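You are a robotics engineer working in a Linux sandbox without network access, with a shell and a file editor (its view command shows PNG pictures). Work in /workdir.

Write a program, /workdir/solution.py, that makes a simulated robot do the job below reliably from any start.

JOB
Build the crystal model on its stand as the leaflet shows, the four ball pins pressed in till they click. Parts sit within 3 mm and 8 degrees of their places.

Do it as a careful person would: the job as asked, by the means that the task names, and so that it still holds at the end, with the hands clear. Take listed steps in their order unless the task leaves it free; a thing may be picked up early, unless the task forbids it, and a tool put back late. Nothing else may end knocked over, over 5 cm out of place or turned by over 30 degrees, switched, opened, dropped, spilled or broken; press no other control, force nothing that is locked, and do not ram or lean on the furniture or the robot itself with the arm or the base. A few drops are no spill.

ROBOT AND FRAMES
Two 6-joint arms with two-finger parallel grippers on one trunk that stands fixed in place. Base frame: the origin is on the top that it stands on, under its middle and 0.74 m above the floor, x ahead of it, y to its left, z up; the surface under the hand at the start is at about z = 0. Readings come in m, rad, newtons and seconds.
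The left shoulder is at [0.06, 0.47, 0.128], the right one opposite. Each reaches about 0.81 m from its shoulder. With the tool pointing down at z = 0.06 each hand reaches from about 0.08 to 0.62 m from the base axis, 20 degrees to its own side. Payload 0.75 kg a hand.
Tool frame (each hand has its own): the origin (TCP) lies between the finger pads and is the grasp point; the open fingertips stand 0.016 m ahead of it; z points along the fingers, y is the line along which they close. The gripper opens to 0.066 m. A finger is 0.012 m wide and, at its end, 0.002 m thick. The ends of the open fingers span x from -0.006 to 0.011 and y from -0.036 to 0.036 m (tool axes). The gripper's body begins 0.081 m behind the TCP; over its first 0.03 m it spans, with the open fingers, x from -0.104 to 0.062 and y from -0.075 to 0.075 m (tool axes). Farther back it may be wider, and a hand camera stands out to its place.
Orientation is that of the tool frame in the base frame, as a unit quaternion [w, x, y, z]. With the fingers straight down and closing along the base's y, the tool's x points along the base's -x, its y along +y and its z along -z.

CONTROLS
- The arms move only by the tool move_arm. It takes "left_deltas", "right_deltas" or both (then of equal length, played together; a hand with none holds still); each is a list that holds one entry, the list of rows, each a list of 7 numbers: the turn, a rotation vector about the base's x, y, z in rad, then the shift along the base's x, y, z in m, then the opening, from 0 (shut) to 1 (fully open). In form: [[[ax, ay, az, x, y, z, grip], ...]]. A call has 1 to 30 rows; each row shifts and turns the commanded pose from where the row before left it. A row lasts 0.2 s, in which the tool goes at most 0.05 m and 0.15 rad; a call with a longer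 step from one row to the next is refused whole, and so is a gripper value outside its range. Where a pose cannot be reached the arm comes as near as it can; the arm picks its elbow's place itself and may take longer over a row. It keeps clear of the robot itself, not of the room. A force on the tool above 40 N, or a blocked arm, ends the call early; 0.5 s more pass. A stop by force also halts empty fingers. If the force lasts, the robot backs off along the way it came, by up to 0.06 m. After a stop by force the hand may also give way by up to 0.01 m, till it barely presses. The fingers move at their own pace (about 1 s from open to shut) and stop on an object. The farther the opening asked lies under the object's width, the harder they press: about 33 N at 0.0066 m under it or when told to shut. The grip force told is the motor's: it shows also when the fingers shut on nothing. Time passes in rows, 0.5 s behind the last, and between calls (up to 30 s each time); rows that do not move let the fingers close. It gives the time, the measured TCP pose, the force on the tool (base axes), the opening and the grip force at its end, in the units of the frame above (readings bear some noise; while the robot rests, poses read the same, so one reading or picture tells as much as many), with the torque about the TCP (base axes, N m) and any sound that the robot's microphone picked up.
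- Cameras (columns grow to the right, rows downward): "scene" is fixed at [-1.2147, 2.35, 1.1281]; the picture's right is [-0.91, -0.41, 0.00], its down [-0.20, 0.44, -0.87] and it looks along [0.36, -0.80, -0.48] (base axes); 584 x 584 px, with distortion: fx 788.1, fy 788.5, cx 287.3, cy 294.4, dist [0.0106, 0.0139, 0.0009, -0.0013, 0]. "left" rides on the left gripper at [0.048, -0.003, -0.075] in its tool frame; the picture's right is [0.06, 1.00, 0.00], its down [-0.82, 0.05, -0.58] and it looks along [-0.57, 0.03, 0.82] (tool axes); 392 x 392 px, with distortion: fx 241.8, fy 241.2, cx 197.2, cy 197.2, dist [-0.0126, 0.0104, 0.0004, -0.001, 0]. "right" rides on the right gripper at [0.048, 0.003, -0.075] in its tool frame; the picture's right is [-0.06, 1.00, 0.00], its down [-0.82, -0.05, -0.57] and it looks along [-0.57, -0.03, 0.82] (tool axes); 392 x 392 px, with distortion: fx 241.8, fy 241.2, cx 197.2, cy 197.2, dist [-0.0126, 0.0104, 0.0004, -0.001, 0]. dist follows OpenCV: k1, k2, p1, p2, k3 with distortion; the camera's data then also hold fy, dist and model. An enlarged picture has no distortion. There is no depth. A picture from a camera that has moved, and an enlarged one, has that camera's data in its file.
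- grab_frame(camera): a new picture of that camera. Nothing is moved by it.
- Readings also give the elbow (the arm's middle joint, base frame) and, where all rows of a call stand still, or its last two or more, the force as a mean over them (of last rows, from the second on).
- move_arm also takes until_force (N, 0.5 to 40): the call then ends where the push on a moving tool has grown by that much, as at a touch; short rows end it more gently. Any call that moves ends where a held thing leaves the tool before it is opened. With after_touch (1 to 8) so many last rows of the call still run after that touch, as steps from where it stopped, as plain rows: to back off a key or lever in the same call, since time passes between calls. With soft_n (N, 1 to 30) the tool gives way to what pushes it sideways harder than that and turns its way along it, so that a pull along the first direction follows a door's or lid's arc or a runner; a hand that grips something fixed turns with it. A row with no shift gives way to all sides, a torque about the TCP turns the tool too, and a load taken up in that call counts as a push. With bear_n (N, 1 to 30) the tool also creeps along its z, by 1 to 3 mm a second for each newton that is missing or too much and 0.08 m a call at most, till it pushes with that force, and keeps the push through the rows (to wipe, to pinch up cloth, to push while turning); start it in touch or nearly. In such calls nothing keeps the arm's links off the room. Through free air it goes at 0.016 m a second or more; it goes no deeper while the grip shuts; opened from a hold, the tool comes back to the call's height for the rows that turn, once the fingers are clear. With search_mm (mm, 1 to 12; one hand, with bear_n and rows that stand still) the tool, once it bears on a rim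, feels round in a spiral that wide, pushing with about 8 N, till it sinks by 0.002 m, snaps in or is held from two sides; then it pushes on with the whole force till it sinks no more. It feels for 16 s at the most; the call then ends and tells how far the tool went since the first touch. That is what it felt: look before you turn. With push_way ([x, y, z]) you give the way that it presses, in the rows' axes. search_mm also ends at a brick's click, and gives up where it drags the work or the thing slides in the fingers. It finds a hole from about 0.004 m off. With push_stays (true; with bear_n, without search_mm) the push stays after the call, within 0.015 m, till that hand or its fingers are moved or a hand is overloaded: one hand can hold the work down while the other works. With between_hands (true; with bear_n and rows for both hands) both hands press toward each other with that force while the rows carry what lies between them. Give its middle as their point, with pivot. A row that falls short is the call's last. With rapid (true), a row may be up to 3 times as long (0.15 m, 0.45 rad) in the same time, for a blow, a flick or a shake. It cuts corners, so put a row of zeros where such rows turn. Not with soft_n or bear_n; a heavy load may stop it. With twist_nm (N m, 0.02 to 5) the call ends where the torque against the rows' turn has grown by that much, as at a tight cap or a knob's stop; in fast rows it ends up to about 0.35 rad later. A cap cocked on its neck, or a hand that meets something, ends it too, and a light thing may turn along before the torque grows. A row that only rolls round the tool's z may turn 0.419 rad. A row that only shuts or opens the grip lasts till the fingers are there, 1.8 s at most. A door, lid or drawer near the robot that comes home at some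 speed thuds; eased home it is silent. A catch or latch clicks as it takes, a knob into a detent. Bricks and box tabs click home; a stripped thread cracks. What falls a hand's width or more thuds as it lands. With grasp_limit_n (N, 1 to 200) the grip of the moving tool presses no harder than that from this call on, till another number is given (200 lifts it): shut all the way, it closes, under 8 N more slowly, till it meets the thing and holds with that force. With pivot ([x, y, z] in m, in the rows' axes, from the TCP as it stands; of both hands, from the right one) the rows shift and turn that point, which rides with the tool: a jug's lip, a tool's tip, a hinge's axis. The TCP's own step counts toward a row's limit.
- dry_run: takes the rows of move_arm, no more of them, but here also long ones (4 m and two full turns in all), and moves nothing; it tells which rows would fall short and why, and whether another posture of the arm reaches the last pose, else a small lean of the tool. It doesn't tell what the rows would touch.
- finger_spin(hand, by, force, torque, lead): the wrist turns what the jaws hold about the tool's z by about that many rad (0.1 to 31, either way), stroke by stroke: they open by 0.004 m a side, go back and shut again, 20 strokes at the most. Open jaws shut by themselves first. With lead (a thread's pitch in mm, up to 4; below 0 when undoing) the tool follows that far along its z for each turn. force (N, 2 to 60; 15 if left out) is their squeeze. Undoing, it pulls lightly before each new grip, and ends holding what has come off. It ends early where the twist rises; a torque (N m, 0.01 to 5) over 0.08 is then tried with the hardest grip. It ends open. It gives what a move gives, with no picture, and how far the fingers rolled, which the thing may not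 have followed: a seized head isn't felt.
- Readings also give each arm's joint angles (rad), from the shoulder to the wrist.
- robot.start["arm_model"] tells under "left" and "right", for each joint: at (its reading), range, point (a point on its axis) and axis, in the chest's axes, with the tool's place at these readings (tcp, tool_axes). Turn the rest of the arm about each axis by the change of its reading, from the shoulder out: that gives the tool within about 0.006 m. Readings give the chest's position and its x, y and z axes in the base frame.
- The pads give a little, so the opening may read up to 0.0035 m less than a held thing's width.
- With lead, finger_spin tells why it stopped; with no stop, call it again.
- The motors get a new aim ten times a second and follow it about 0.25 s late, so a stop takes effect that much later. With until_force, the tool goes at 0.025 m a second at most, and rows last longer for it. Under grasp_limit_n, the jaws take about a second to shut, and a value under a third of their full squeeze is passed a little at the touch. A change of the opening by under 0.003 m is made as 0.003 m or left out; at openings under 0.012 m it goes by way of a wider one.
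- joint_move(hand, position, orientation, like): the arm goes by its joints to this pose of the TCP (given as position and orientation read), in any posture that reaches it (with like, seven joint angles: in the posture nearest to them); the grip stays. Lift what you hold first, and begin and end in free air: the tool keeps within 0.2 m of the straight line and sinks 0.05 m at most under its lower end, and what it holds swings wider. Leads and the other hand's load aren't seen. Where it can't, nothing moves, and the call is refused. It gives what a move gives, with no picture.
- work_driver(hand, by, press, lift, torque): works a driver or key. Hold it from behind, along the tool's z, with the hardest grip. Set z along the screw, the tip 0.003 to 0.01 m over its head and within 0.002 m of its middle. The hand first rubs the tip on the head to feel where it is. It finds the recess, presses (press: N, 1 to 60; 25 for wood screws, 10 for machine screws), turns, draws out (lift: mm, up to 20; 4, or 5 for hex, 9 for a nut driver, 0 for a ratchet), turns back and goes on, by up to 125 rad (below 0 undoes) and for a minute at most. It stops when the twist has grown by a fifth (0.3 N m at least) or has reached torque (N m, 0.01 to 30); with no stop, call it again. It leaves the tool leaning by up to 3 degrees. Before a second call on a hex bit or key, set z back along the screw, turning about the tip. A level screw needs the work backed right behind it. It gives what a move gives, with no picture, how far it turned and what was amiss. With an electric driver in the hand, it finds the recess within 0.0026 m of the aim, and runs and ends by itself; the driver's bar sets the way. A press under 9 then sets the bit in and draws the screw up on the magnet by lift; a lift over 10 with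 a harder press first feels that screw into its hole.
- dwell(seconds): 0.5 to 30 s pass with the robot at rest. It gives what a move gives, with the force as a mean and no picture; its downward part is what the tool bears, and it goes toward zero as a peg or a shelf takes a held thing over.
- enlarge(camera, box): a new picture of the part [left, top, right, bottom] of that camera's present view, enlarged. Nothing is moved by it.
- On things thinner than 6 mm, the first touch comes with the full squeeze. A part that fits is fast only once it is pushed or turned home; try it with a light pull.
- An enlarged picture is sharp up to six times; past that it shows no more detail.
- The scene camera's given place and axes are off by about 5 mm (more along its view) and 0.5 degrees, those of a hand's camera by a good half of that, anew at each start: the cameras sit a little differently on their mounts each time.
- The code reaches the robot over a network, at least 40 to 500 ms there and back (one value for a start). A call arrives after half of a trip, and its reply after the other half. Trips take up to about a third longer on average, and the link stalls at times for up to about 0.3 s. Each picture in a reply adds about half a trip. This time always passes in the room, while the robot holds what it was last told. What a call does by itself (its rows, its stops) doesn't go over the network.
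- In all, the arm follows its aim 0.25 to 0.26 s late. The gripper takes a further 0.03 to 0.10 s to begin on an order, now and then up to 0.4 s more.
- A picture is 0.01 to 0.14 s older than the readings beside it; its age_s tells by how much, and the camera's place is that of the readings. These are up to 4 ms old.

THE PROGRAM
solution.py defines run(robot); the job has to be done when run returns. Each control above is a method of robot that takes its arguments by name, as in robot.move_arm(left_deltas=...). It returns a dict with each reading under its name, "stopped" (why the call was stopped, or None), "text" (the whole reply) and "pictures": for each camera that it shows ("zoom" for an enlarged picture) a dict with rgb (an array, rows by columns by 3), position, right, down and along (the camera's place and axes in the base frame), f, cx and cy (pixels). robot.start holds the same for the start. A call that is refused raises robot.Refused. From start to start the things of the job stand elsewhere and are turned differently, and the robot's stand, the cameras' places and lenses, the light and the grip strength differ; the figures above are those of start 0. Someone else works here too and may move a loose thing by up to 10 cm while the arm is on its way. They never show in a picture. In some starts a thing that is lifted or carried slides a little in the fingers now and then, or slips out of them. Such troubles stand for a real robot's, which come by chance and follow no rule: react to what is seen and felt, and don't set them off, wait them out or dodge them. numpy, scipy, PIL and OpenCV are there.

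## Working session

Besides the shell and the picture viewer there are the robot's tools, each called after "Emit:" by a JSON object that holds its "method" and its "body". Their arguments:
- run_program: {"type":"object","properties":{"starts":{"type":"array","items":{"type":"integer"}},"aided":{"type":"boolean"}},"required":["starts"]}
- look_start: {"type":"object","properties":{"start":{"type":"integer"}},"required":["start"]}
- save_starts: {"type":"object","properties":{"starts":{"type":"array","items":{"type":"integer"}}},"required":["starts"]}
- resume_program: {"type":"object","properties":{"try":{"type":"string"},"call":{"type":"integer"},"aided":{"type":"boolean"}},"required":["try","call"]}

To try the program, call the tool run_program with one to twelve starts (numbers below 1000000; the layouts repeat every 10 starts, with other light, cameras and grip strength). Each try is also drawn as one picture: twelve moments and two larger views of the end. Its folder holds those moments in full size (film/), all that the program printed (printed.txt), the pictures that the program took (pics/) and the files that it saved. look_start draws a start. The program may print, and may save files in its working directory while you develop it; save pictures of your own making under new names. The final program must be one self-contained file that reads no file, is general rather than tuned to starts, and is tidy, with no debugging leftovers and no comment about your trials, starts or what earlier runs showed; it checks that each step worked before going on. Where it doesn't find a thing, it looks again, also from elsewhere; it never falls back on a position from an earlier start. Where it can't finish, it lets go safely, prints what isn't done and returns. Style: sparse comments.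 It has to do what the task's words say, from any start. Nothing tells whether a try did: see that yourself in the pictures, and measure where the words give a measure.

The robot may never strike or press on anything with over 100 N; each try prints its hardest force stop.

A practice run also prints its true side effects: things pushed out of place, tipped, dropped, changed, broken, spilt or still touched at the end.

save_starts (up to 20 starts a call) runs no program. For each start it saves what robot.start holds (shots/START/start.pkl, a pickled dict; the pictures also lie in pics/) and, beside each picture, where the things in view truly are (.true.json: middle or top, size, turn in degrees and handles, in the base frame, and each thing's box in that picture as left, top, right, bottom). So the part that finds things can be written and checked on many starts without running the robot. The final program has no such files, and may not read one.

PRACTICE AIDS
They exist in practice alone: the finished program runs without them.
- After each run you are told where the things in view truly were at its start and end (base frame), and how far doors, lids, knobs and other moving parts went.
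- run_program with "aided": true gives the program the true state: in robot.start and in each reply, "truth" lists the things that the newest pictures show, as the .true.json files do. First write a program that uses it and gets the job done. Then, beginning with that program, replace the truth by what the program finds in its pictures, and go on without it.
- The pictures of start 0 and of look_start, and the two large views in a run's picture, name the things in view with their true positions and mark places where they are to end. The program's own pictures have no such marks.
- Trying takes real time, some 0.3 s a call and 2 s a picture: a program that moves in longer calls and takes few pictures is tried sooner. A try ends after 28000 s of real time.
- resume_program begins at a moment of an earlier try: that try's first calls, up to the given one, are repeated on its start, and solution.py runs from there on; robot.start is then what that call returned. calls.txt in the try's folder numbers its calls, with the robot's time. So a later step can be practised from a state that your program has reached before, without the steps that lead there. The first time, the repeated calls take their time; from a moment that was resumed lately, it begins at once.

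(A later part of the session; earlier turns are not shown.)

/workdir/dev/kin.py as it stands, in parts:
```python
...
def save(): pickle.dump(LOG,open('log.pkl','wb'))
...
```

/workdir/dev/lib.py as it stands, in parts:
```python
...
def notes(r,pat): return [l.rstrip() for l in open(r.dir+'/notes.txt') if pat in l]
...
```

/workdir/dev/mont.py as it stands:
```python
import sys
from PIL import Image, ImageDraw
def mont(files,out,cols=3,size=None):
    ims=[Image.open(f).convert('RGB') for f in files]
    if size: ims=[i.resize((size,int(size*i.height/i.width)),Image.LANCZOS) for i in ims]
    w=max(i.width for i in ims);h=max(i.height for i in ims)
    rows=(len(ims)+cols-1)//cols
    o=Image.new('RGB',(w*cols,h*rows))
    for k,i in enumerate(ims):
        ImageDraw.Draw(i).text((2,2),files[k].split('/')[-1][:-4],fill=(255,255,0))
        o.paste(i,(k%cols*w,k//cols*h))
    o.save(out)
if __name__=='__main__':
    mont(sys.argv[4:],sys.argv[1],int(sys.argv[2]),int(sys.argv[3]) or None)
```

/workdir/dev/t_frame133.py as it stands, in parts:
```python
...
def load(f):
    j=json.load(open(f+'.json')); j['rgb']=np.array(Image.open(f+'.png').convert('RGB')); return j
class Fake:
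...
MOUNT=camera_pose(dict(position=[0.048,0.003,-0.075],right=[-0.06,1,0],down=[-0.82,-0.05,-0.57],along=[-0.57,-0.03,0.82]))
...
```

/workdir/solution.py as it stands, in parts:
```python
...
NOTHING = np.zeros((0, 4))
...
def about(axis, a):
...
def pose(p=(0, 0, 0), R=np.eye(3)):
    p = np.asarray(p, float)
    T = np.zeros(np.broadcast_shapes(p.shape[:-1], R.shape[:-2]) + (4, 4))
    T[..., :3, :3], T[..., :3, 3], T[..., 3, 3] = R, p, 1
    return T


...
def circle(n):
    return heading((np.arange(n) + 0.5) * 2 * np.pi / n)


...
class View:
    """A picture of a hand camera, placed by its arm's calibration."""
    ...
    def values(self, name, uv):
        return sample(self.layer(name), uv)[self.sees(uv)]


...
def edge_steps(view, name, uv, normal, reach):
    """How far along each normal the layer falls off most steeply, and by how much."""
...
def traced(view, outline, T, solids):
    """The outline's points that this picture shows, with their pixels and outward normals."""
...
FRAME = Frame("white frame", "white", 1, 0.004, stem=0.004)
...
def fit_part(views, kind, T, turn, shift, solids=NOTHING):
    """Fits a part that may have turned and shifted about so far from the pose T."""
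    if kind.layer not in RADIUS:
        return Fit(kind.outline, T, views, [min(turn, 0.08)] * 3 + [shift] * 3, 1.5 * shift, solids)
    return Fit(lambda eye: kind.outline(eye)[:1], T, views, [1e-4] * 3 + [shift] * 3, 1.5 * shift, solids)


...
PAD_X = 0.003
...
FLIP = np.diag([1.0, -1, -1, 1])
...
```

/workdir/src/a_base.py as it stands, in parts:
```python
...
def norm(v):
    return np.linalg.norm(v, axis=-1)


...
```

```bash
cd /workdir && python - <<'EOF'
import glob,re,numpy as np
n=0
for f in sorted(glob.glob('runs/0*/notes.txt')):
    on=False; last=''
    for l in open(f):
        if '====' in l: on='frame' in l
        if on and 'held fit' in l: last=l.strip()[:40]
        if on and ' hold ' in l:
            v=np.array(re.search(r'\[(.*)\]',l).group(1).split(),float); n+=1
            if np.linalg.norm(v[:3])>30 or np.linalg.norm(v[3:])>2 or 'False' in l: print(f.split('/')[1],l.strip(),'|',last)
        if on and 'HALT' in l and 'gone' not in l: print(f.split('/')[1],l.strip())
print(n)
EOF
cat > dev/t_frames.py <<'EOF'
import sys,glob,pickle; sys.path.insert(0,'/workdir/dev')
from t_frame133 import *
import t_frame133 as t
from multiprocessing import Pool
def scan(d):
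    out=[]
    fs=sorted(glob.glob(d+'/pics/*_zoom.png'),key=lambda f:int(f.split('/')[-1].split('_')[0]))
    if '133' in d: fs=[f for f in fs if 660<int(f.split('/')[-1].split('_')[0])<716]
    else: fs=fs[-85:-25]
    return fs
if __name__=='__main__':
    from mont import mont
    for s in range(130,140):
        if s!=133: mont(scan(f'runs/027_start{s}'),f'/tmp/m{s}.png',20,96)
    ims=[Image.open(f'/tmp/m{s}.png') for s in range(130,140) if s!=133]
    Image.fromarray(np.vstack([np.vstack([np.array(i),np.full((4,i.width,3),255,np.uint8)]) for i in ims[:5]])).save('/tmp/ma.png')
    Image.fromarray(np.vstack([np.vstack([np.array(i),np.full((4,i.width,3),255,np.uint8)]) for i in ims[5:]])).save('/tmp/mb.png')
EOF
python dev/t_frames.py; nproc
```

```text
013_start53 868 hold False [0. 0. 0. 0. 0. 0.] | 868 held fit 0.517 29 [0.43 0.52 0.52 0.
013_start53 869 hold True [ 32.36 -271.66 -4.76 2.39 -0.13 0.12] | 869 held fit 0.654 26 [0.43 0.57 0.28 0.
013_start53 875 hold False [0. 0. 0. 0. 0. 0.] | 875 held fit 0.485 33 [0.47 0.5 0.45 0.3
013_start53 877 hold True [-16.76 71.65 -5.09 -0.69 0.27 -1.72] | 877 held fit 0.615 26 [0.57 0.46 0.59 0.
015_start62 785 HALT the white frame did not go on
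017_start71 626 hold False [0. 0. 0. 0. 0. 0.] | 626 held fit 0.404 57 [0.35 0.4 0.4 0.28
017_start71 627 hold False [0. 0. 0. 0. 0. 0.] | 627 held fit 0.421 57 [0.35 0.42 0.24 0.
017_start73 672 hold False [0. 0. 0. 0. 0. 0.] | 672 held fit 0.424 33 [0.32 0.42 0.44 0.
017_start73 673 hold False [0. 0. 0. 0. 0. 0.] | 673 held fit 0.471 34 [0.47 0.47 0.37 0.
017_start73 676 hold True [-26.8 -60.07 2.8 -1.46 0.22 -0.05] | 676 held fit 0.756 41 [0.39 0.68 0.76 0.
017_start74 668 hold True [ 7.14 -42.76 -5.11 1.7 -0.18 1.37] | 668 held fit 0.771 35 [0.69 0.69 0.77 0.
017_start74 671 hold True [ 3.52 37.73 9.58 -2.5 -0.04 -0.42] | 671 held fit 0.838 37 [0.75 0.84 0.65 0.
017_start74 680 HALT the white frame did not go on
017_start75 706 hold False [0. 0. 0. 0. 0. 0.] | 706 held fit 0.529 34 [0.49 0.53 0.37 0.
017_start75 709 hold False [0. 0. 0. 0. 0. 0.] | 709 held fit 0.111 27 [0.11 0.11 0.1 0.1
017_start75 710 hold False [0. 0. 0. 0. 0. 0.] | 710 held fit 0.115 26 [0.11 0.12 0.17 0.
017_start75 717 hold False [0. 0. 0. 0. 0. 0.] | 717 held fit 0.0741 27 [0.07 0.07 0.08 0
017_start75 719 hold False [0. 0. 0. 0. 0. 0.] | 719 held fit 0.0357 28 [0.04 0.04 0.08 0
017_start75 720 HALT the white frame did not go on
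017_start75 721 hold False [0. 0. 0. 0. 0. 0.] | 721 held fit 0.185 27 [0.07 0.19 0.13 0.
017_start75 722 hold False [0. 0. 0. 0. 0. 0.] | 722 held fit 0.111 27 [0.07 0.11 0.05 0.
017_start75 731 hold False [0. 0. 0. 0. 0. 0.] | 731 held fit 0.0667 30 [0.03 0.07 0.06 0
017_start75 732 hold False [0. 0. 0. 0. 0. 0.] | 732 held fit 0.256 39 [0.07 0.1 0.04 0.0
017_start75 733 hold False [0. 0. 0. 0. 0. 0.] | 733 held fit 0.103 29 [0.1 0.07 0.06 0.0
017_start75 733 HALT there is no room to put the white frame down
017_start75 734 hold False [0. 0. 0. 0. 0. 0.] | 734 held fit 0.069 29 [0.03 0.07 0.06 0.
017_start75 735 hold False [0. 0. 0. 0. 0. 0.] | 735 held fit 0.195 41 [0.07 0.03 0.04 0.
017_start75 738 hold False [0. 0. 0. 0. 0. 0.] | 738 held fit 0.286 28 [0.11 0.15 0.24 0.
017_start75 739 hold False [0. 0. 0. 0. 0. 0.] | 739 held fit 0.308 26 [0. 0.19 0.18 0.31
017_start75 740 hold False [0. 0. 0. 0. 0. 0.] | 740 held fit 0.24 25 [0.07 0.24 0.28 0.2
017_start75 740 HALT there is no room to put the white frame down
017_start75 741 hold False [0. 0. 0. 0. 0. 0.] | 741 held fit 0.24 25 [0.07 0.24 0.16 0.2
017_start75 742 hold False [0. 0. 0. 0. 0. 0.] | 742 held fit 0.231 26 [0.15 0.23 0.18 0.
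017_start75 745 hold False [0. 0. 0. 0. 0. 0.] | 745 held fit 0.346 26 [0.19 0.22 0.24 0.
017_start75 746 hold False [0. 0. 0. 0. 0. 0.] | 746 held fit 0.393 28 [0.21 0.26 0.22 0.
017_start75 747 hold False [0. 0. 0. 0. 0. 0.] | 747 held fit 0.4 25 [0.29 0.29 0.21 0.4 
017_start75 747 HALT there is no room to put the white frame down
017_start75 748 hold False [0. 0. 0. 0. 0. 0.] | 748 held fit 0.385 26 [0.19 0.11 0.24 0.
017_start75 749 hold False [0. 0. 0. 0. 0. 0.] | 749 held fit 0.259 27 [0.18 0.26 0.18 0.
017_start75 752 hold False [0. 0. 0. 0. 0. 0.] | 752 held fit 0.222 27 [0.22 0.17 0.29 0.
017_start75 753 hold False [0. 0. 0. 0. 0. 0.] | 753 held fit 0.259 27 [0.26 0.21 0.17 0.
017_start75 754 hold False [0. 0. 0. 0. 0. 0.] | 754 held fit 0.296 27 [0.3 0.23 0.28 0.3
017_start75 754 HALT there is no room to put the white frame down
017_start75 755 hold False [0. 0. 0. 0. 0. 0.] | 755 held fit 0.259 27 [0.26 0.23 0.31 0.
017_start75 756 hold False [0. 0. 0. 0. 0. 0.] | 756 held fit 0.259 27 [0.26 0.2 0.22 0.2
017_start75 759 hold False [0. 0. 0. 0. 0. 0.] | 759 held fit 0.233 30 [0.23 0.23 0.29 0.
017_start75 760 hold False [0. 0. 0. 0. 0. 0.] | 760 held fit 0.3 30 [0.3 0.26 0.23 0.25 
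017_start75 761 hold False [0. 0. 0. 0. 0. 0.] | 761 held fit 0.226 31 [0.23 0.23 0.27 0.
017_start75 761 HALT there is no room to put the white frame down
017_start75 762 hold False [0. 0. 0. 0. 0. 0.] | 762 held fit 0.233 30 [0.23 0.23 0.26 0.
017_start75 763 hold False [0. 0. 0. 0. 0. 0.] | 763 held fit 0.3 30 [0.3 0.3 0.18 0.17 0
017_start75 766 hold False [0. 0. 0. 0. 0. 0.] | 766 held fit 0.286 28 [0.22 0.29 0.22 0.
017_start75 767 hold False [0. 0. 0. 0. 0. 0.] | 767 held fit 0.259 27 [0.19 0.26 0.17 0.
017_start75 768 hold False [0. 0. 0. 0. 0. 0.] | 768 held fit 0.333 27 [0.33 0.18 0.3 0.2
017_start75 768 HALT there is no room to put the white frame down
017_start75 769 hold False [0. 0. 0. 0. 0. 0.] | 769 held fit 0.333 27 [0.33 0.33 0.27 0.
017_start75 770 hold False [0. 0. 0. 0. 0. 0.] | 770 held fit 0.333 27 [0.33 0.26 0.17 0.
017_start75 773 hold False [0. 0. 0. 0. 0. 0.] | 773 held fit 0.296 27 [0.3 0.24 0.25 0.3
017_start75 774 hold False [0. 0. 0. 0. 0. 0.] | 774 held fit 0.231 26 [0.23 0.16 0.23 0.
017_start75 775 hold False [0. 0. 0. 0. 0. 0.] | 775 held fit 0.269 26 [0.27 0.23 0.18 0.
017_start75 775 HALT there is no room to put the white frame down
017_start75 776 hold False [0. 0. 0. 0. 0. 0.] | 776 held fit 0.231 26 [0.23 0.16 0.25 0.
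017_start75 777 hold False [0. 0. 0. 0. 0. 0.] | 777 held fit 0.231 26 [0.23 0.21 0.11 0.
017_start75 780 hold False [0. 0. 0. 0. 0. 0.] | 780 held fit 0.233 30 [0.15 0.23 0.22 0.
017_start75 781 hold False [0. 0. 0. 0. 0. 0.] | 781 held fit 0.179 28 [0.18 0.19 0.25 0.
017_start75 782 hold False [0. 0. 0. 0. 0. 0.] | 782 held fit 0.185 27 [0.19 0.14 0.23 0.
017_start75 782 HALT there is no room to put the white frame down
017_start75 783 hold False [0. 0. 0. 0. 0. 0.] | 783 held fit 0.179 28 [0.18 0.17 0.27 0.
017_start75 784 hold False [0. 0. 0. 0. 0. 0.] | 784 held fit 0.214 28 [0.21 0.17 0.12 0.
017_start75 787 hold False [0. 0. 0. 0. 0. 0.] | 787 held fit 0.276 29 [0.22 0.28 0.19 0.
017_start75 788 hold False [0. 0. 0. 0. 0. 0.] | 788 held fit 0.241 29 [0.24 0.19 0.12 0.
017_start75 789 hold False [0. 0. 0. 0. 0. 0.] | 789 held fit 0.156 32 [0.16 0.17 0.16 0.
017_start75 789 HALT there is no room to put the white frame down
017_start75 790 hold False [0. 0. 0. 0. 0. 0.] | 790 held fit 0.194 36 [0.12 0.19 0.16 0.
017_start75 791 hold False [0. 0. 0. 0. 0. 0.] | 791 held fit 0.206 34 [0.21 0.19 0.09 0.
017_start75 794 hold False [0. 0. 0. 0. 0. 0.] | 794 held fit 0.235 34 [0.07 0.24 0.25 0.
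017_start75 795 hold False [0. 0. 0. 0. 0. 0.] | 795 held fit 0.185 27 [0.19 0.19 0.2 0.1
017_start75 796 hold False [0. 0. 0. 0. 0. 0.] | 796 held fit 0.24 25 [0.19 0.24 0.22 0.2
017_start75 796 HALT there is no room to put the white frame down
017_start75 797 hold False [0. 0. 0. 0. 0. 0.] | 797 held fit 0.357 28 [0.23 0.2 0.25 0.2
017_start75 798 hold False [0. 0. 0. 0. 0. 0.] | 798 held fit 0.24 25 [0.24 0.23 0.22 0.1
017_start75 801 hold False [0. 0. 0. 0. 0. 0.] | 801 held fit 0.25 28 [0.25 0.23 0.15 0.3
017_start75 802 hold False [0. 0. 0. 0. 0. 0.] | 802 held fit 0.222 27 [0.22 0.17 0.15 0.
017_start75 803 hold False [0. 0. 0. 0. 0. 0.] | 803 held fit 0.179 28 [0.18 0.17 0.28 0.
017_start75 803 HALT there is no room to put the white frame down
017_start75 804 hold False [0. 0. 0. 0. 0. 0.] | 804 held fit 0.296 27 [0.3 0.28 0.24 0.2
017_start75 805 hold False [0. 0. 0. 0. 0. 0.] | 805 held fit 0.214 28 [0.21 0.23 0.16 0.
017_start75 808 hold False [0. 0. 0. 0. 0. 0.] | 808 held fit 0.259 27 [0.21 0.26 0.23 0.
017_start75 809 hold False [0. 0. 0. 0. 0. 0.] | 809 held fit 0.321 28 [0.32 0.29 0.19 0.
017_start75 810 hold False [0. 0. 0. 0. 0. 0.] | 810 held fit 0.222 27 [0.22 0.21 0.19 0.
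017_start75 810 HALT there is no room to put the white frame down
017_start75 811 hold False [0. 0. 0. 0. 0. 0.] | 811 held fit 0.296 27 [0.3 0.26 0.25 0.2
017_start75 812 hold False [0. 0. 0. 0. 0. 0.] | 812 held fit 0.259 27 [0.21 0.26 0.23 0.
017_start75 815 hold False [0. 0. 0. 0. 0. 0.] | 815 held fit 0.296 27 [0.3 0.25 0.19 0.3
017_start75 816 hold False [0. 0. 0. 0. 0. 0.] | 816 held fit 0.25 28 [0.22 0.25 0.16 0.2
017_start75 817 hold False [0. 0. 0. 0. 0. 0.] | 817 held fit 0.25 28 [0.25 0.21 0.19 0.3
017_start75 817 HALT there is no room to put the white frame down
017_start75 818 hold False [0. 0. 0. 0. 0. 0.] | 818 held fit 0.296 27 [0.28 0.3 0.24 0.2
017_start75 819 hold False [0. 0. 0. 0. 0. 0.] | 819 held fit 0.259 27 [0.21 0.26 0.19 0.
017_start75 822 hold False [0. 0. 0. 0. 0. 0.] | 822 held fit 0.2 25 [0.2 0.21 0.24 0.28 
017_start75 823 hold False [0. 0. 0. 0. 0. 0.] | 823 held fit 0.25 28 [0.24 0.25 0.21 0.2
017_start75 824 hold False [0. 0. 0. 0. 0. 0.] | 824 held fit 0.276 29 [0.21 0.28 0.19 0.
017_start75 824 HALT there is no room to put the white frame down
017_start75 825 hold False [0. 0. 0. 0. 0. 0.] | 825 held fit 0.36 25 [0.19 0.23 0.24 0.3
017_start75 826 hold False [0. 0. 0. 0. 0. 0.] | 826 held fit 0.214 28 [0.21 0.26 0.21 0.
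017_start75 829 hold False [0. 0. 0. 0. 0. 0.] | 829 held fit 0.222 27 [0.2 0.22 0.25 0.2
017_start75 830 hold False [0. 0. 0. 0. 0. 0.] | 830 held fit 0.308 26 [0.31 0.22 0.19 0.
017_start75 831 hold False [0. 0. 0. 0. 0. 0.] | 831 held fit 0.2 25 [0.2 0.22 0.28 0.28 
017_start75 831 HALT there is no room to put the white frame down
017_start75 832 hold False [0. 0. 0. 0. 0. 0.] | 832 held fit 0.36 25 [0.2 0.36 0.18 0.24
017_start75 833 hold False [0. 0. 0. 0. 0. 0.] | 833 held fit 0.32 25 [0.24 0.32 0.17 0.2
017_start75 836 hold False [0. 0. 0. 0. 0. 0.] | 836 held fit 0.258 31 [0.11 0.26 0.26 0.
017_start75 837 hold False [0. 0. 0. 0. 0. 0.] | 837 held fit 0.241 29 [0.04 0.24 0.26 0.
017_start75 838 hold False [0. 0. 0. 0. 0. 0.] | 838 held fit 0.269 26 [0.27 0.2 0.25 0.2
017_start75 838 HALT there is no room to put the white frame down
017_start75 839 hold False [0. 0. 0. 0. 0. 0.] | 839 held fit 0.286 28 [0.07 0.2 0.25 0.2
017_start75 840 hold False [0. 0. 0. 0. 0. 0.] | 840 held fit 0.28 25 [0.04 0.14 0.12 0.2
017_start75 843 hold False [0. 0. 0. 0. 0. 0.] | 843 held fit 0.214 28 [0.15 0.21 0.21 0.
017_start75 844 hold False [0. 0. 0. 0. 0. 0.] | 844 held fit 0.222 27 [0.19 0.22 0.14 0.
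017_start75 845 hold False [0. 0. 0. 0. 0. 0.] | 845 held fit 0.231 26 [0.23 0.24 0.21 0.
017_start75 845 HALT there is no room to put the white frame down
017_start75 846 hold False [0. 0. 0. 0. 0. 0.] | 846 held fit 0.185 27 [0.19 0.18 0.1 0.2
017_start75 847 hold False [0. 0. 0. 0. 0. 0.] | 847 held fit 0.185 27 [0.19 0.11 0.14 0.
017_start75 850 hold False [0. 0. 0. 0. 0. 0.] | 850 held fit 0.32 25 [0.22 0.32 0.28 0.3
017_start75 851 hold False [0. 0. 0. 0. 0. 0.] | 851 held fit 0.36 25 [0.26 0.36 0.19 0.3
017_start75 852 hold False [0. 0. 0. 0. 0. 0.] | 852 held fit 0.32 25 [0.22 0.32 0.27 0.2
017_start75 852 HALT there is no room to put the white frame down
017_start75 853 hold False [0. 0. 0. 0. 0. 0.] | 853 held fit 0.32 25 [0.26 0.32 0.25 0.2
017_start75 854 hold False [0. 0. 0. 0. 0. 0.] | 854 held fit 0.32 25 [0.22 0.32 0.25 0.3
017_start75 855 hold False [0. 0. 0. 0. 0. 0.] | 855 held fit 0.32 25 [0.18 0.32 0.3 0.33
018_start82 658 hold True [ 13.23 -32.64 -5.85 0.07 -0.18 2.35] | 658 held fit 0.712 59 [0.59 0.71 0.64 0.
018_start84 656 hold False [0. 0. 0. 0. 0. 0.] | 656 held fit 0.509 53 [0.51 0.51 0.35 0.
018_start84 657 hold False [0. 0. 0. 0. 0. 0.] | 657 held fit 0.509 53 [0.49 0.51 0.14 0.
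019_start90 634 HALT dropped on purpose
019_start91 729 HALT dropped on purpose
019_start93 1302 HALT dropped on purpose
019_start95 819 HALT dropped on purpose
019_start96 672 HALT dropped on purpose
019_start96 691 hold True [ 27.97 -12.39 -7.14 -0.46 -0.2 -0.88] | 691 held fit 0.746 59 [0.58 0.75 0.61 0.
019_start97 835 HALT dropped on purpose
019_start98 859 HALT dropped on purpose
019_start99 675 HALT dropped on purpose
020_start102 628 hold True [-1.54 53.61 0.82 0.11 -0.09 2.57] | 628 held fit 0.729 59 [0.58 0.73 0.53 0.
020_start104 620 hold False [0. 0. 0. 0. 0. 0.] | 620 held fit 0.509 53 [0.42 0.51 0.39 0.
020_start104 621 hold False [0. 0. 0. 0. 0. 0.] | 621 held fit 0.528 53 [0.43 0.53 0.29 0.
020_start107 607 hold False [0. 0. 0. 0. 0. 0.] | 607 held fit 0.538 52 [0.54 0.54 0.45 0.
020_start107 608 hold False [0. 0. 0. 0. 0. 0.] | 608 held fit 0.538 52 [0.52 0.54 0.47 0.
020_start107 613 hold True [-30.54 10.6 1.05 0.03 0.64 0.61] | 613 held fit 0.66 53 [0.58 0.66 0.46 0.5
020_start108 660 hold True [-11.97 28.84 4.53 0.65 0.14 1.86] | 660 held fit 0.627 59 [0.47 0.63 0.48 0.
020_start109 701 hold True [-23.29 -19.36 -7.43 -1.31 0.11 -2.24] | 701 held fit 0.707 58 [0.55 0.66 0.71 0.
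277
2
```

View /tmp/ma.png

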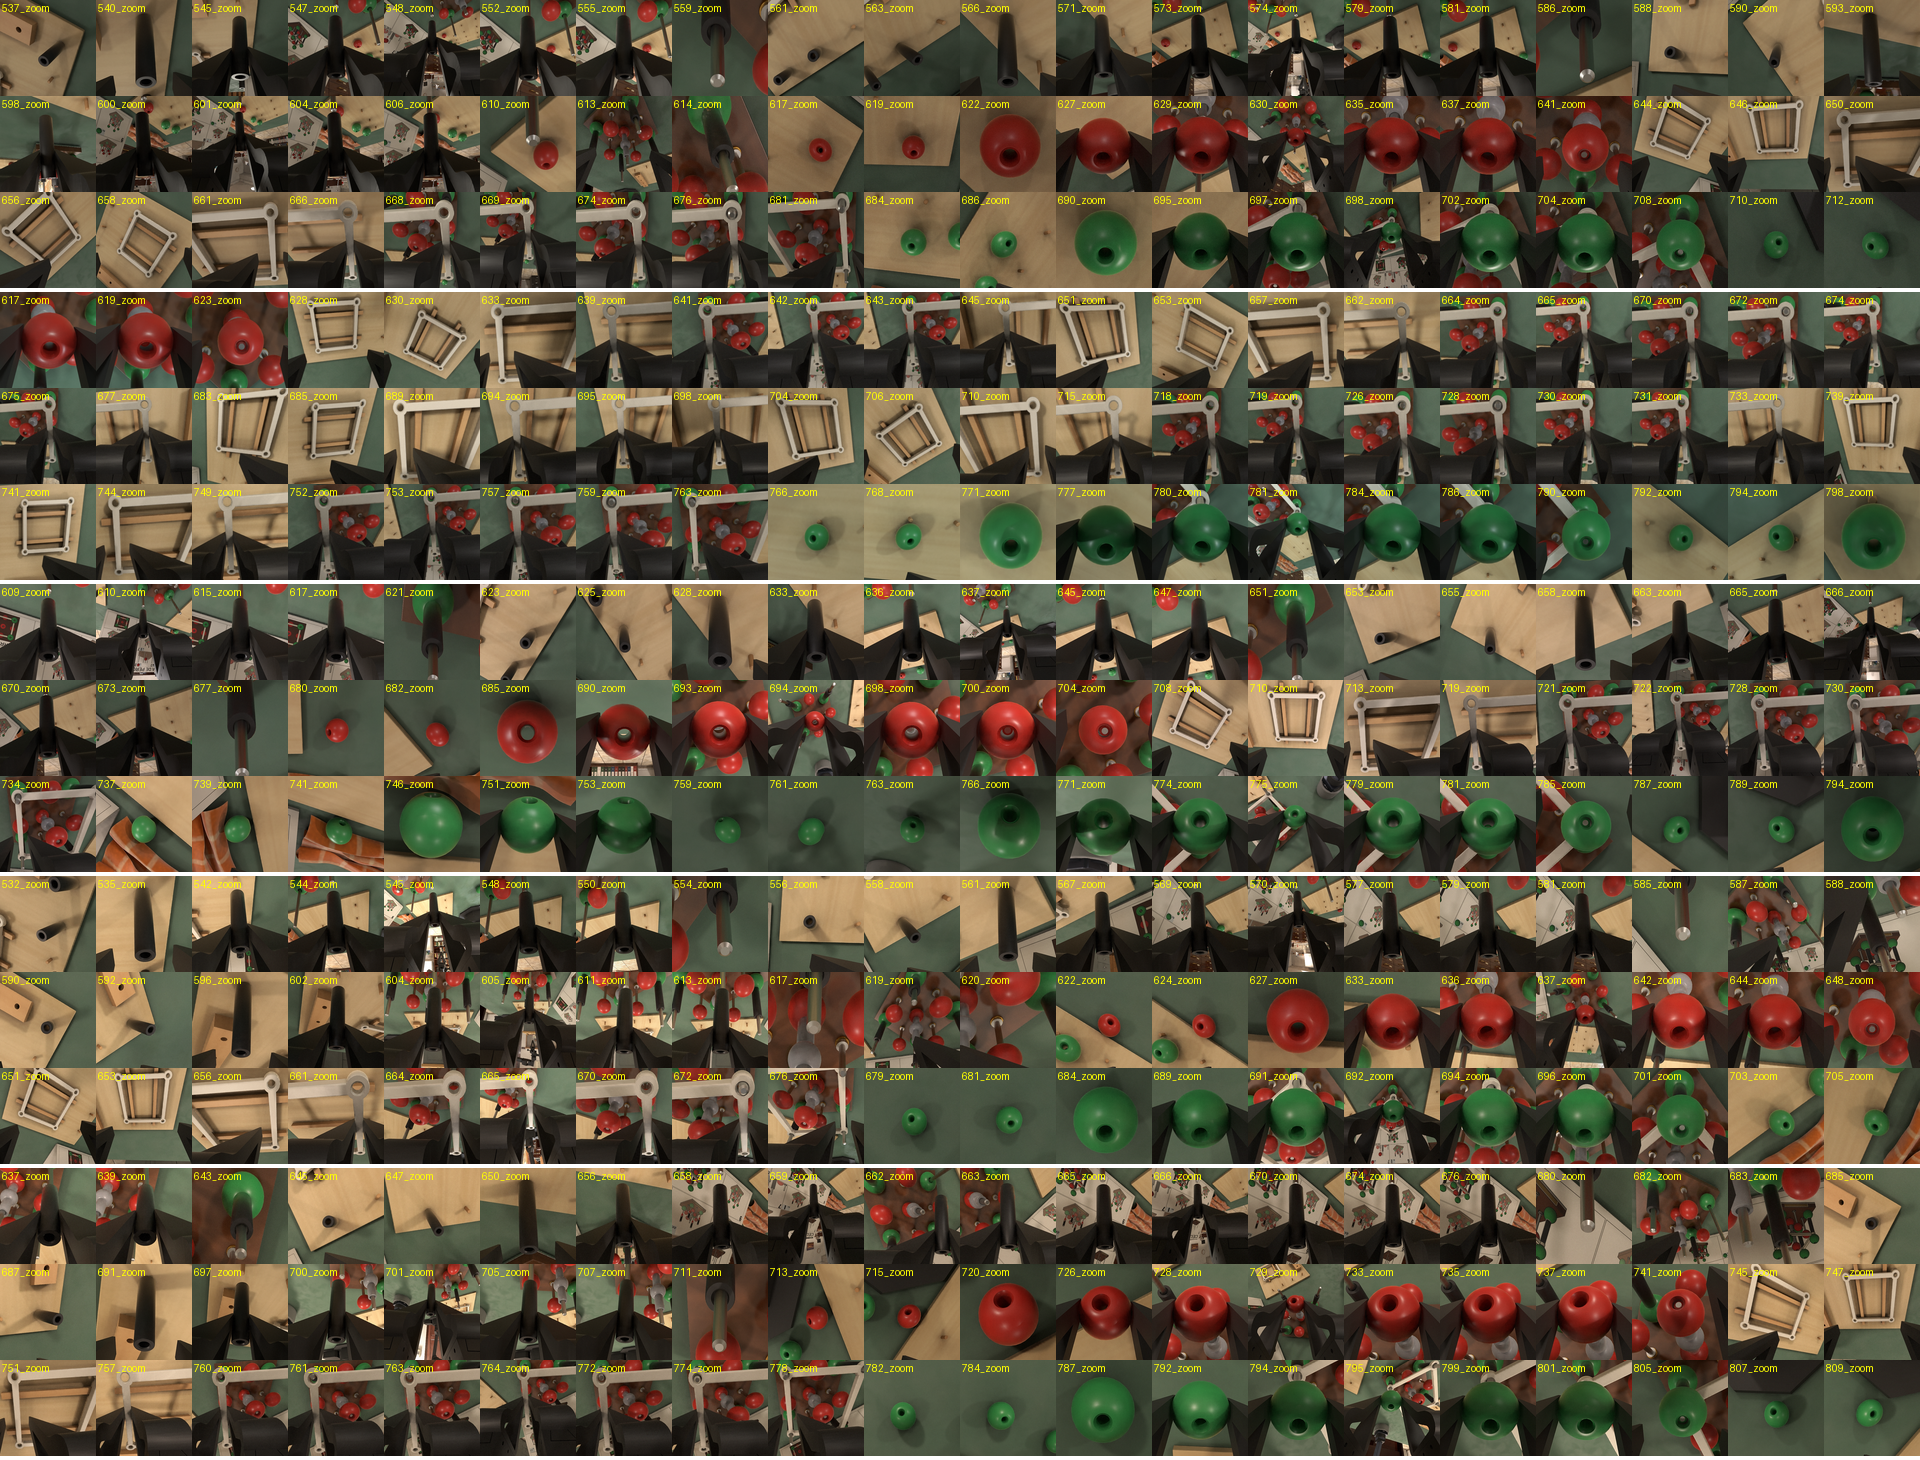

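View /tmp/mb.png

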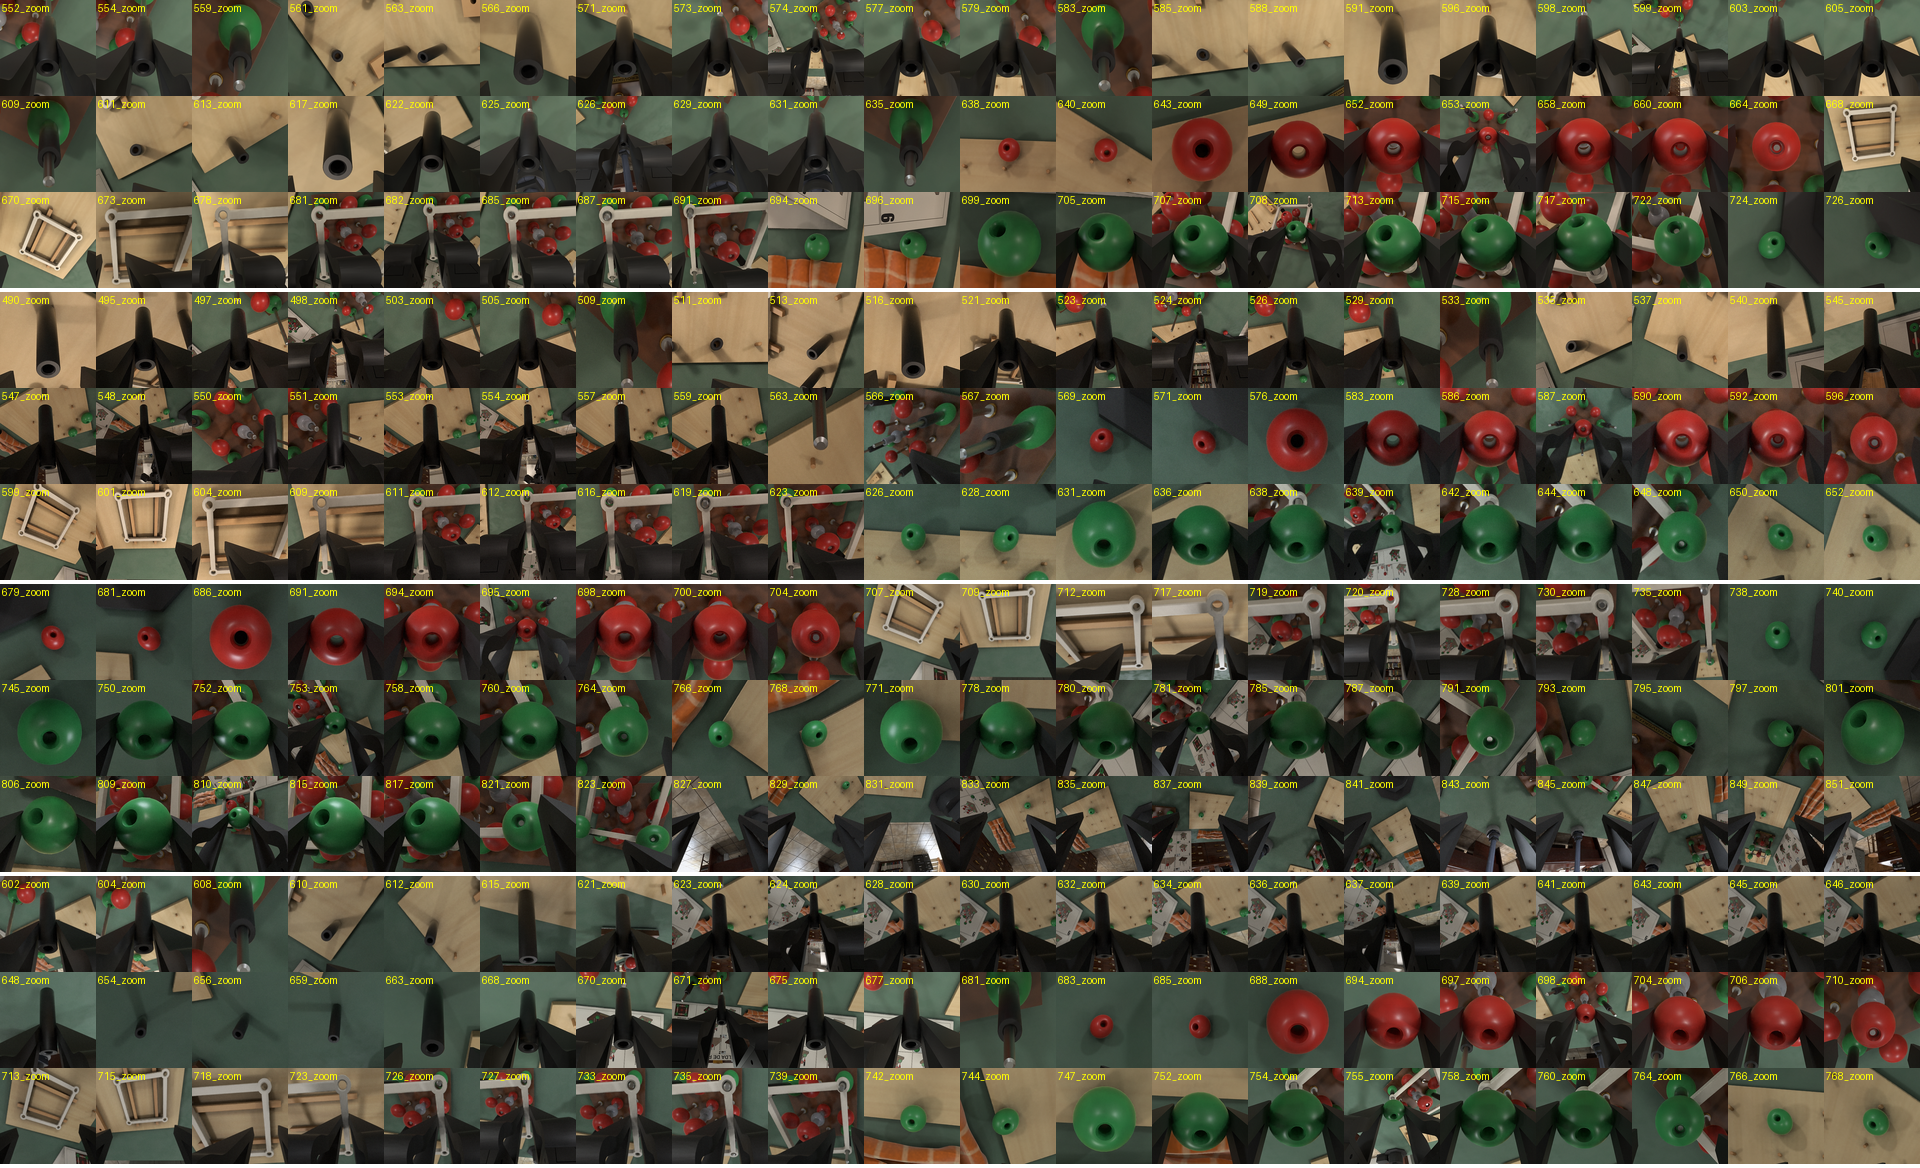

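```bash
cd /workdir && mkdir -p keepf && cat > dev/frameset.py <<'EOF'
SETS=[(130,[666,668,674,676]),(131,[639,641,642,643,645]),(131,[662,664,670,672,674,675,677]),(131,[694,695,698]),(131,[715,718,726,728,730,731,733]),(131,[749,752,757,759]),
(132,[719,721,728,730]),(133,[685,687,694,701,708,710]),(134,[661,664,670,672]),(135,[757,760,763,772,774]),(136,[678,681,685,687]),(137,[609,611,616,619]),(138,[717,719,728,730]),(139,[723,726,733,735])]
EOF
python - <<'EOF'
import sys,shutil; sys.path.insert(0,'dev')
from frameset import SETS
from mont import mont
for s,ns in SETS:
    for n in ns:
        for e in ('png','json'): shutil.copy(f'runs/027_start{s}/pics/{n}_zoom.{e}',f'keepf/{s}_{n}.{e}')
mont([f'keepf/131_{n}.png' for n in (639,641,662,664,670,672,694,718,726,728,752,759)]+[f'keepf/{x}.png' for x in ('134_664','138_719','137_611','135_760')],'/tmp/a.png',4,None)
EOF
```

```text
(no output)
```

View /tmp/a.png

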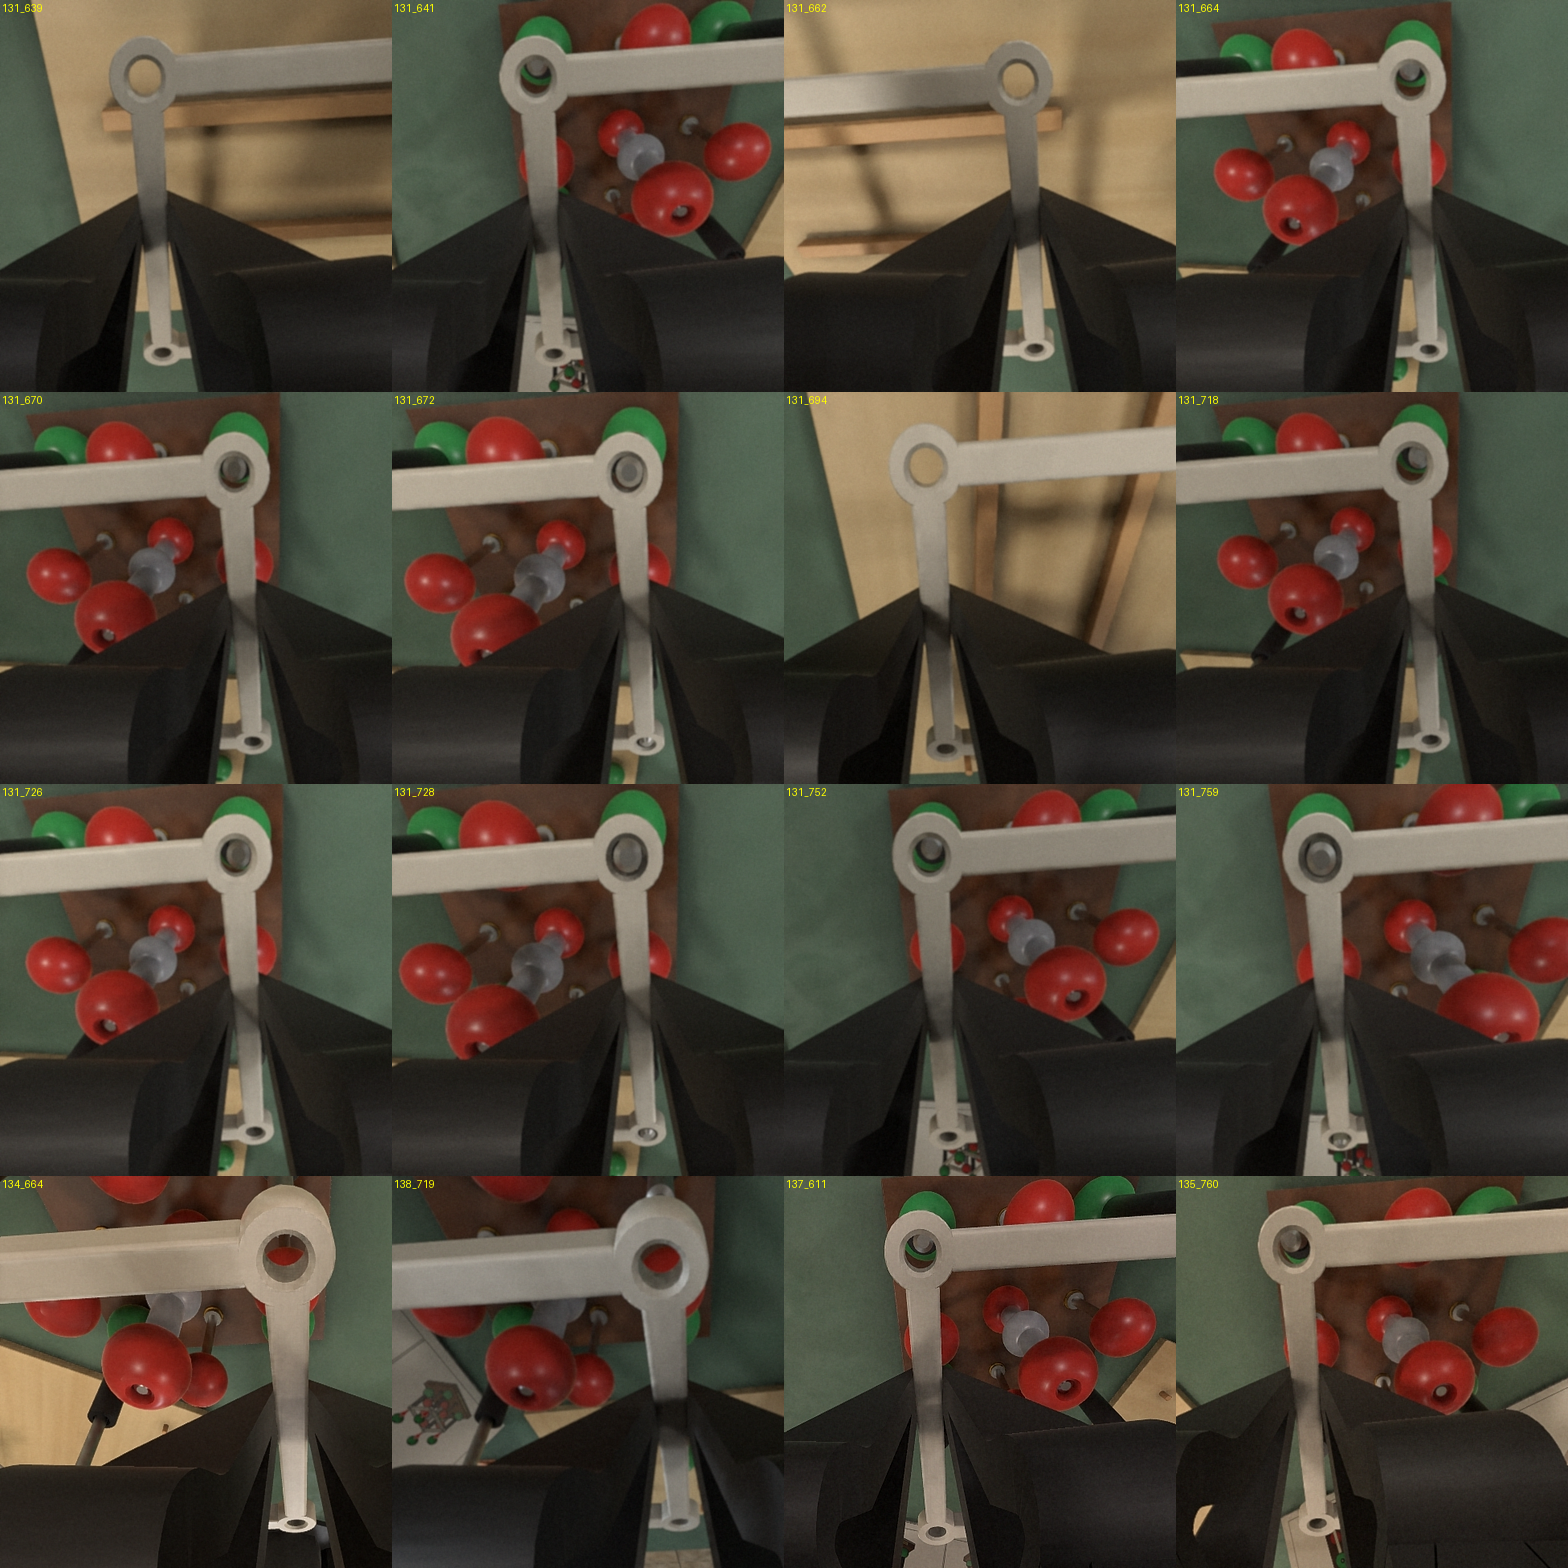

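```bash
cd /workdir && cat > dev/t_frames.py <<'EOF'
import sys,pickle,os; sys.path[:0]=['/workdir/dev','/workdir']
from t_frame133 import *
import solution as S
from frameset import SETS
from multiprocessing import Pool
def V(s,n):
    p=load(f'keepf/{s}_{n}'); p.update(position=MOUNT[:3,3],right=MOUNT[:3,0],down=MOUNT[:3,1],along=MOUNT[:3,2]); return View(Fake(p,0.007),p)
def first(a):
    s,ns=a; vs=[V(s,n) for n in ns[:(2 if s==133 else 3)]]; fits=[]
    for side in (-1,1):
        for lean in np.radians([-30,-20,-10,0,10,20,30]):
            for al in (-0.011,0,0.011):
                for d in (0.006,0.009):
                    g=pose([PAD_X,0,d],about(1,lean))@pose([al,side*0.05,0])@FLIP
                    fits.append(fit_part(vs[1:2],FRAME,g,0.06,0.003))
    fits=sorted(fits,key=lambda f:-sum(f.hits.values()))[:14]
    fits=[fit_part(vs,FRAME,fit_part(vs,FRAME,f.T,0.06,0.002).T,0.02,0.001) for f in fits]
    return max(fits,key=lambda f:sum(f.hits.values())).T
def marked(v,T):
    im=cv2.resize(v.rgb,None,fx=2,fy=2,interpolation=cv2.INTER_CUBIC)
    for layer,X,uv,nrm in traced(v,FRAME.outline,T,NOTHING):
        step,fall=edge_steps(v,layer,uv,nrm,2.5); w=np.clip(fall/0.08-0.3,0,1)/(1+(step/(0.45*2.5))**2)**2
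        for u,k,fa in zip(uv,w,fall): cv2.circle(im,tuple(int(a) for a in u*2+1),3,(0,0,255) if k>0.25 else (255,255,0) if fa>0.05 else (255,0,255),-1)
    return im
if __name__=='__main__':
    with Pool(2) as p: H=p.map(first,SETS)
    pickle.dump(H,open('keepf/holds.pkl','wb'))
    for (s,ns),T in zip(SETS,H):
        print(s,ns[0],T[:3,3]*1000,np.degrees(T[:2,2]),[round(fit_part([V(s,n)],FRAME,T,0.015,0.001).support,2) for n in ns])
    ims=[marked(V(SETS[i][0],SETS[i][1][k]),H[i]) for i,k in ((1,1),(2,3),(3,0),(8,1))]
    Image.fromarray(np.vstack([np.hstack(ims[:2]),np.hstack(ims[2:])])).save('/tmp/a.png')
EOF
OMP_NUM_THREADS=1 python dev/t_frames.py
```

```text
130 666 [ -8.5 -49.2   6.3] [-8.8 -1.6] [0.79, 0.67, 0.67, 0.78]
131 639 [-7.3 51.9 -2.5] [19.2  4.6] [0.65, 0.76, 0.63, 0.62, 0.52]
131 662 [-10.8 -48.3   5.5] [-0.1 -2.5] [0.53, 0.66, 0.64, 0.67, 0.75, 0.69, 0.57]
131 694 [-8.6 50.7 11.2] [-3.3  3. ] [0.57, 0.67, 0.55]
131 715 [ -9.1 -48.    9.8] [-4.1 -1.4] [0.5, 0.67, 0.65, 0.69, 0.67, 0.62, 0.53]
131 749 [-7.9 51.2  5.5] [-1.1  4.2] [0.68, 0.67, 0.65, 0.67]
132 719 [-13.6  48.1  15.6] [-3.3 -0.7] [0.62, 0.77, 0.77, 0.7]
133 685 [-9.5 48.7 10.1] [ 0.  -0.3] [0.71, 0.75, 0.57, 0.41, 0.16, 0.18]
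134 661 [ -3.7 -46.1   8.6] [-18.8  -0.2] [0.62, 0.75, 0.7, 0.72]
135 757 [-8.2 46.8 13. ] [-2.1  2.8] [0.51, 0.72, 0.66, 0.68, 0.63]
136 678 [-13.   49.1  13.7] [-2.6 -0.5] [0.62, 0.71, 0.73, 0.74]
137 609 [-9.  51.1  9.1] [-0.7  1.6] [0.73, 0.75, 0.75, 0.75]
138 717 [ -4.8 -48.5   9.1] [-19.1  -0.7] [0.7, 0.61, 0.67, 0.7]
139 723 [ -7.8 -52.2   6.3] [-1.1 -1.1] [0.59, 0.68, 0.73, 0.74]
```

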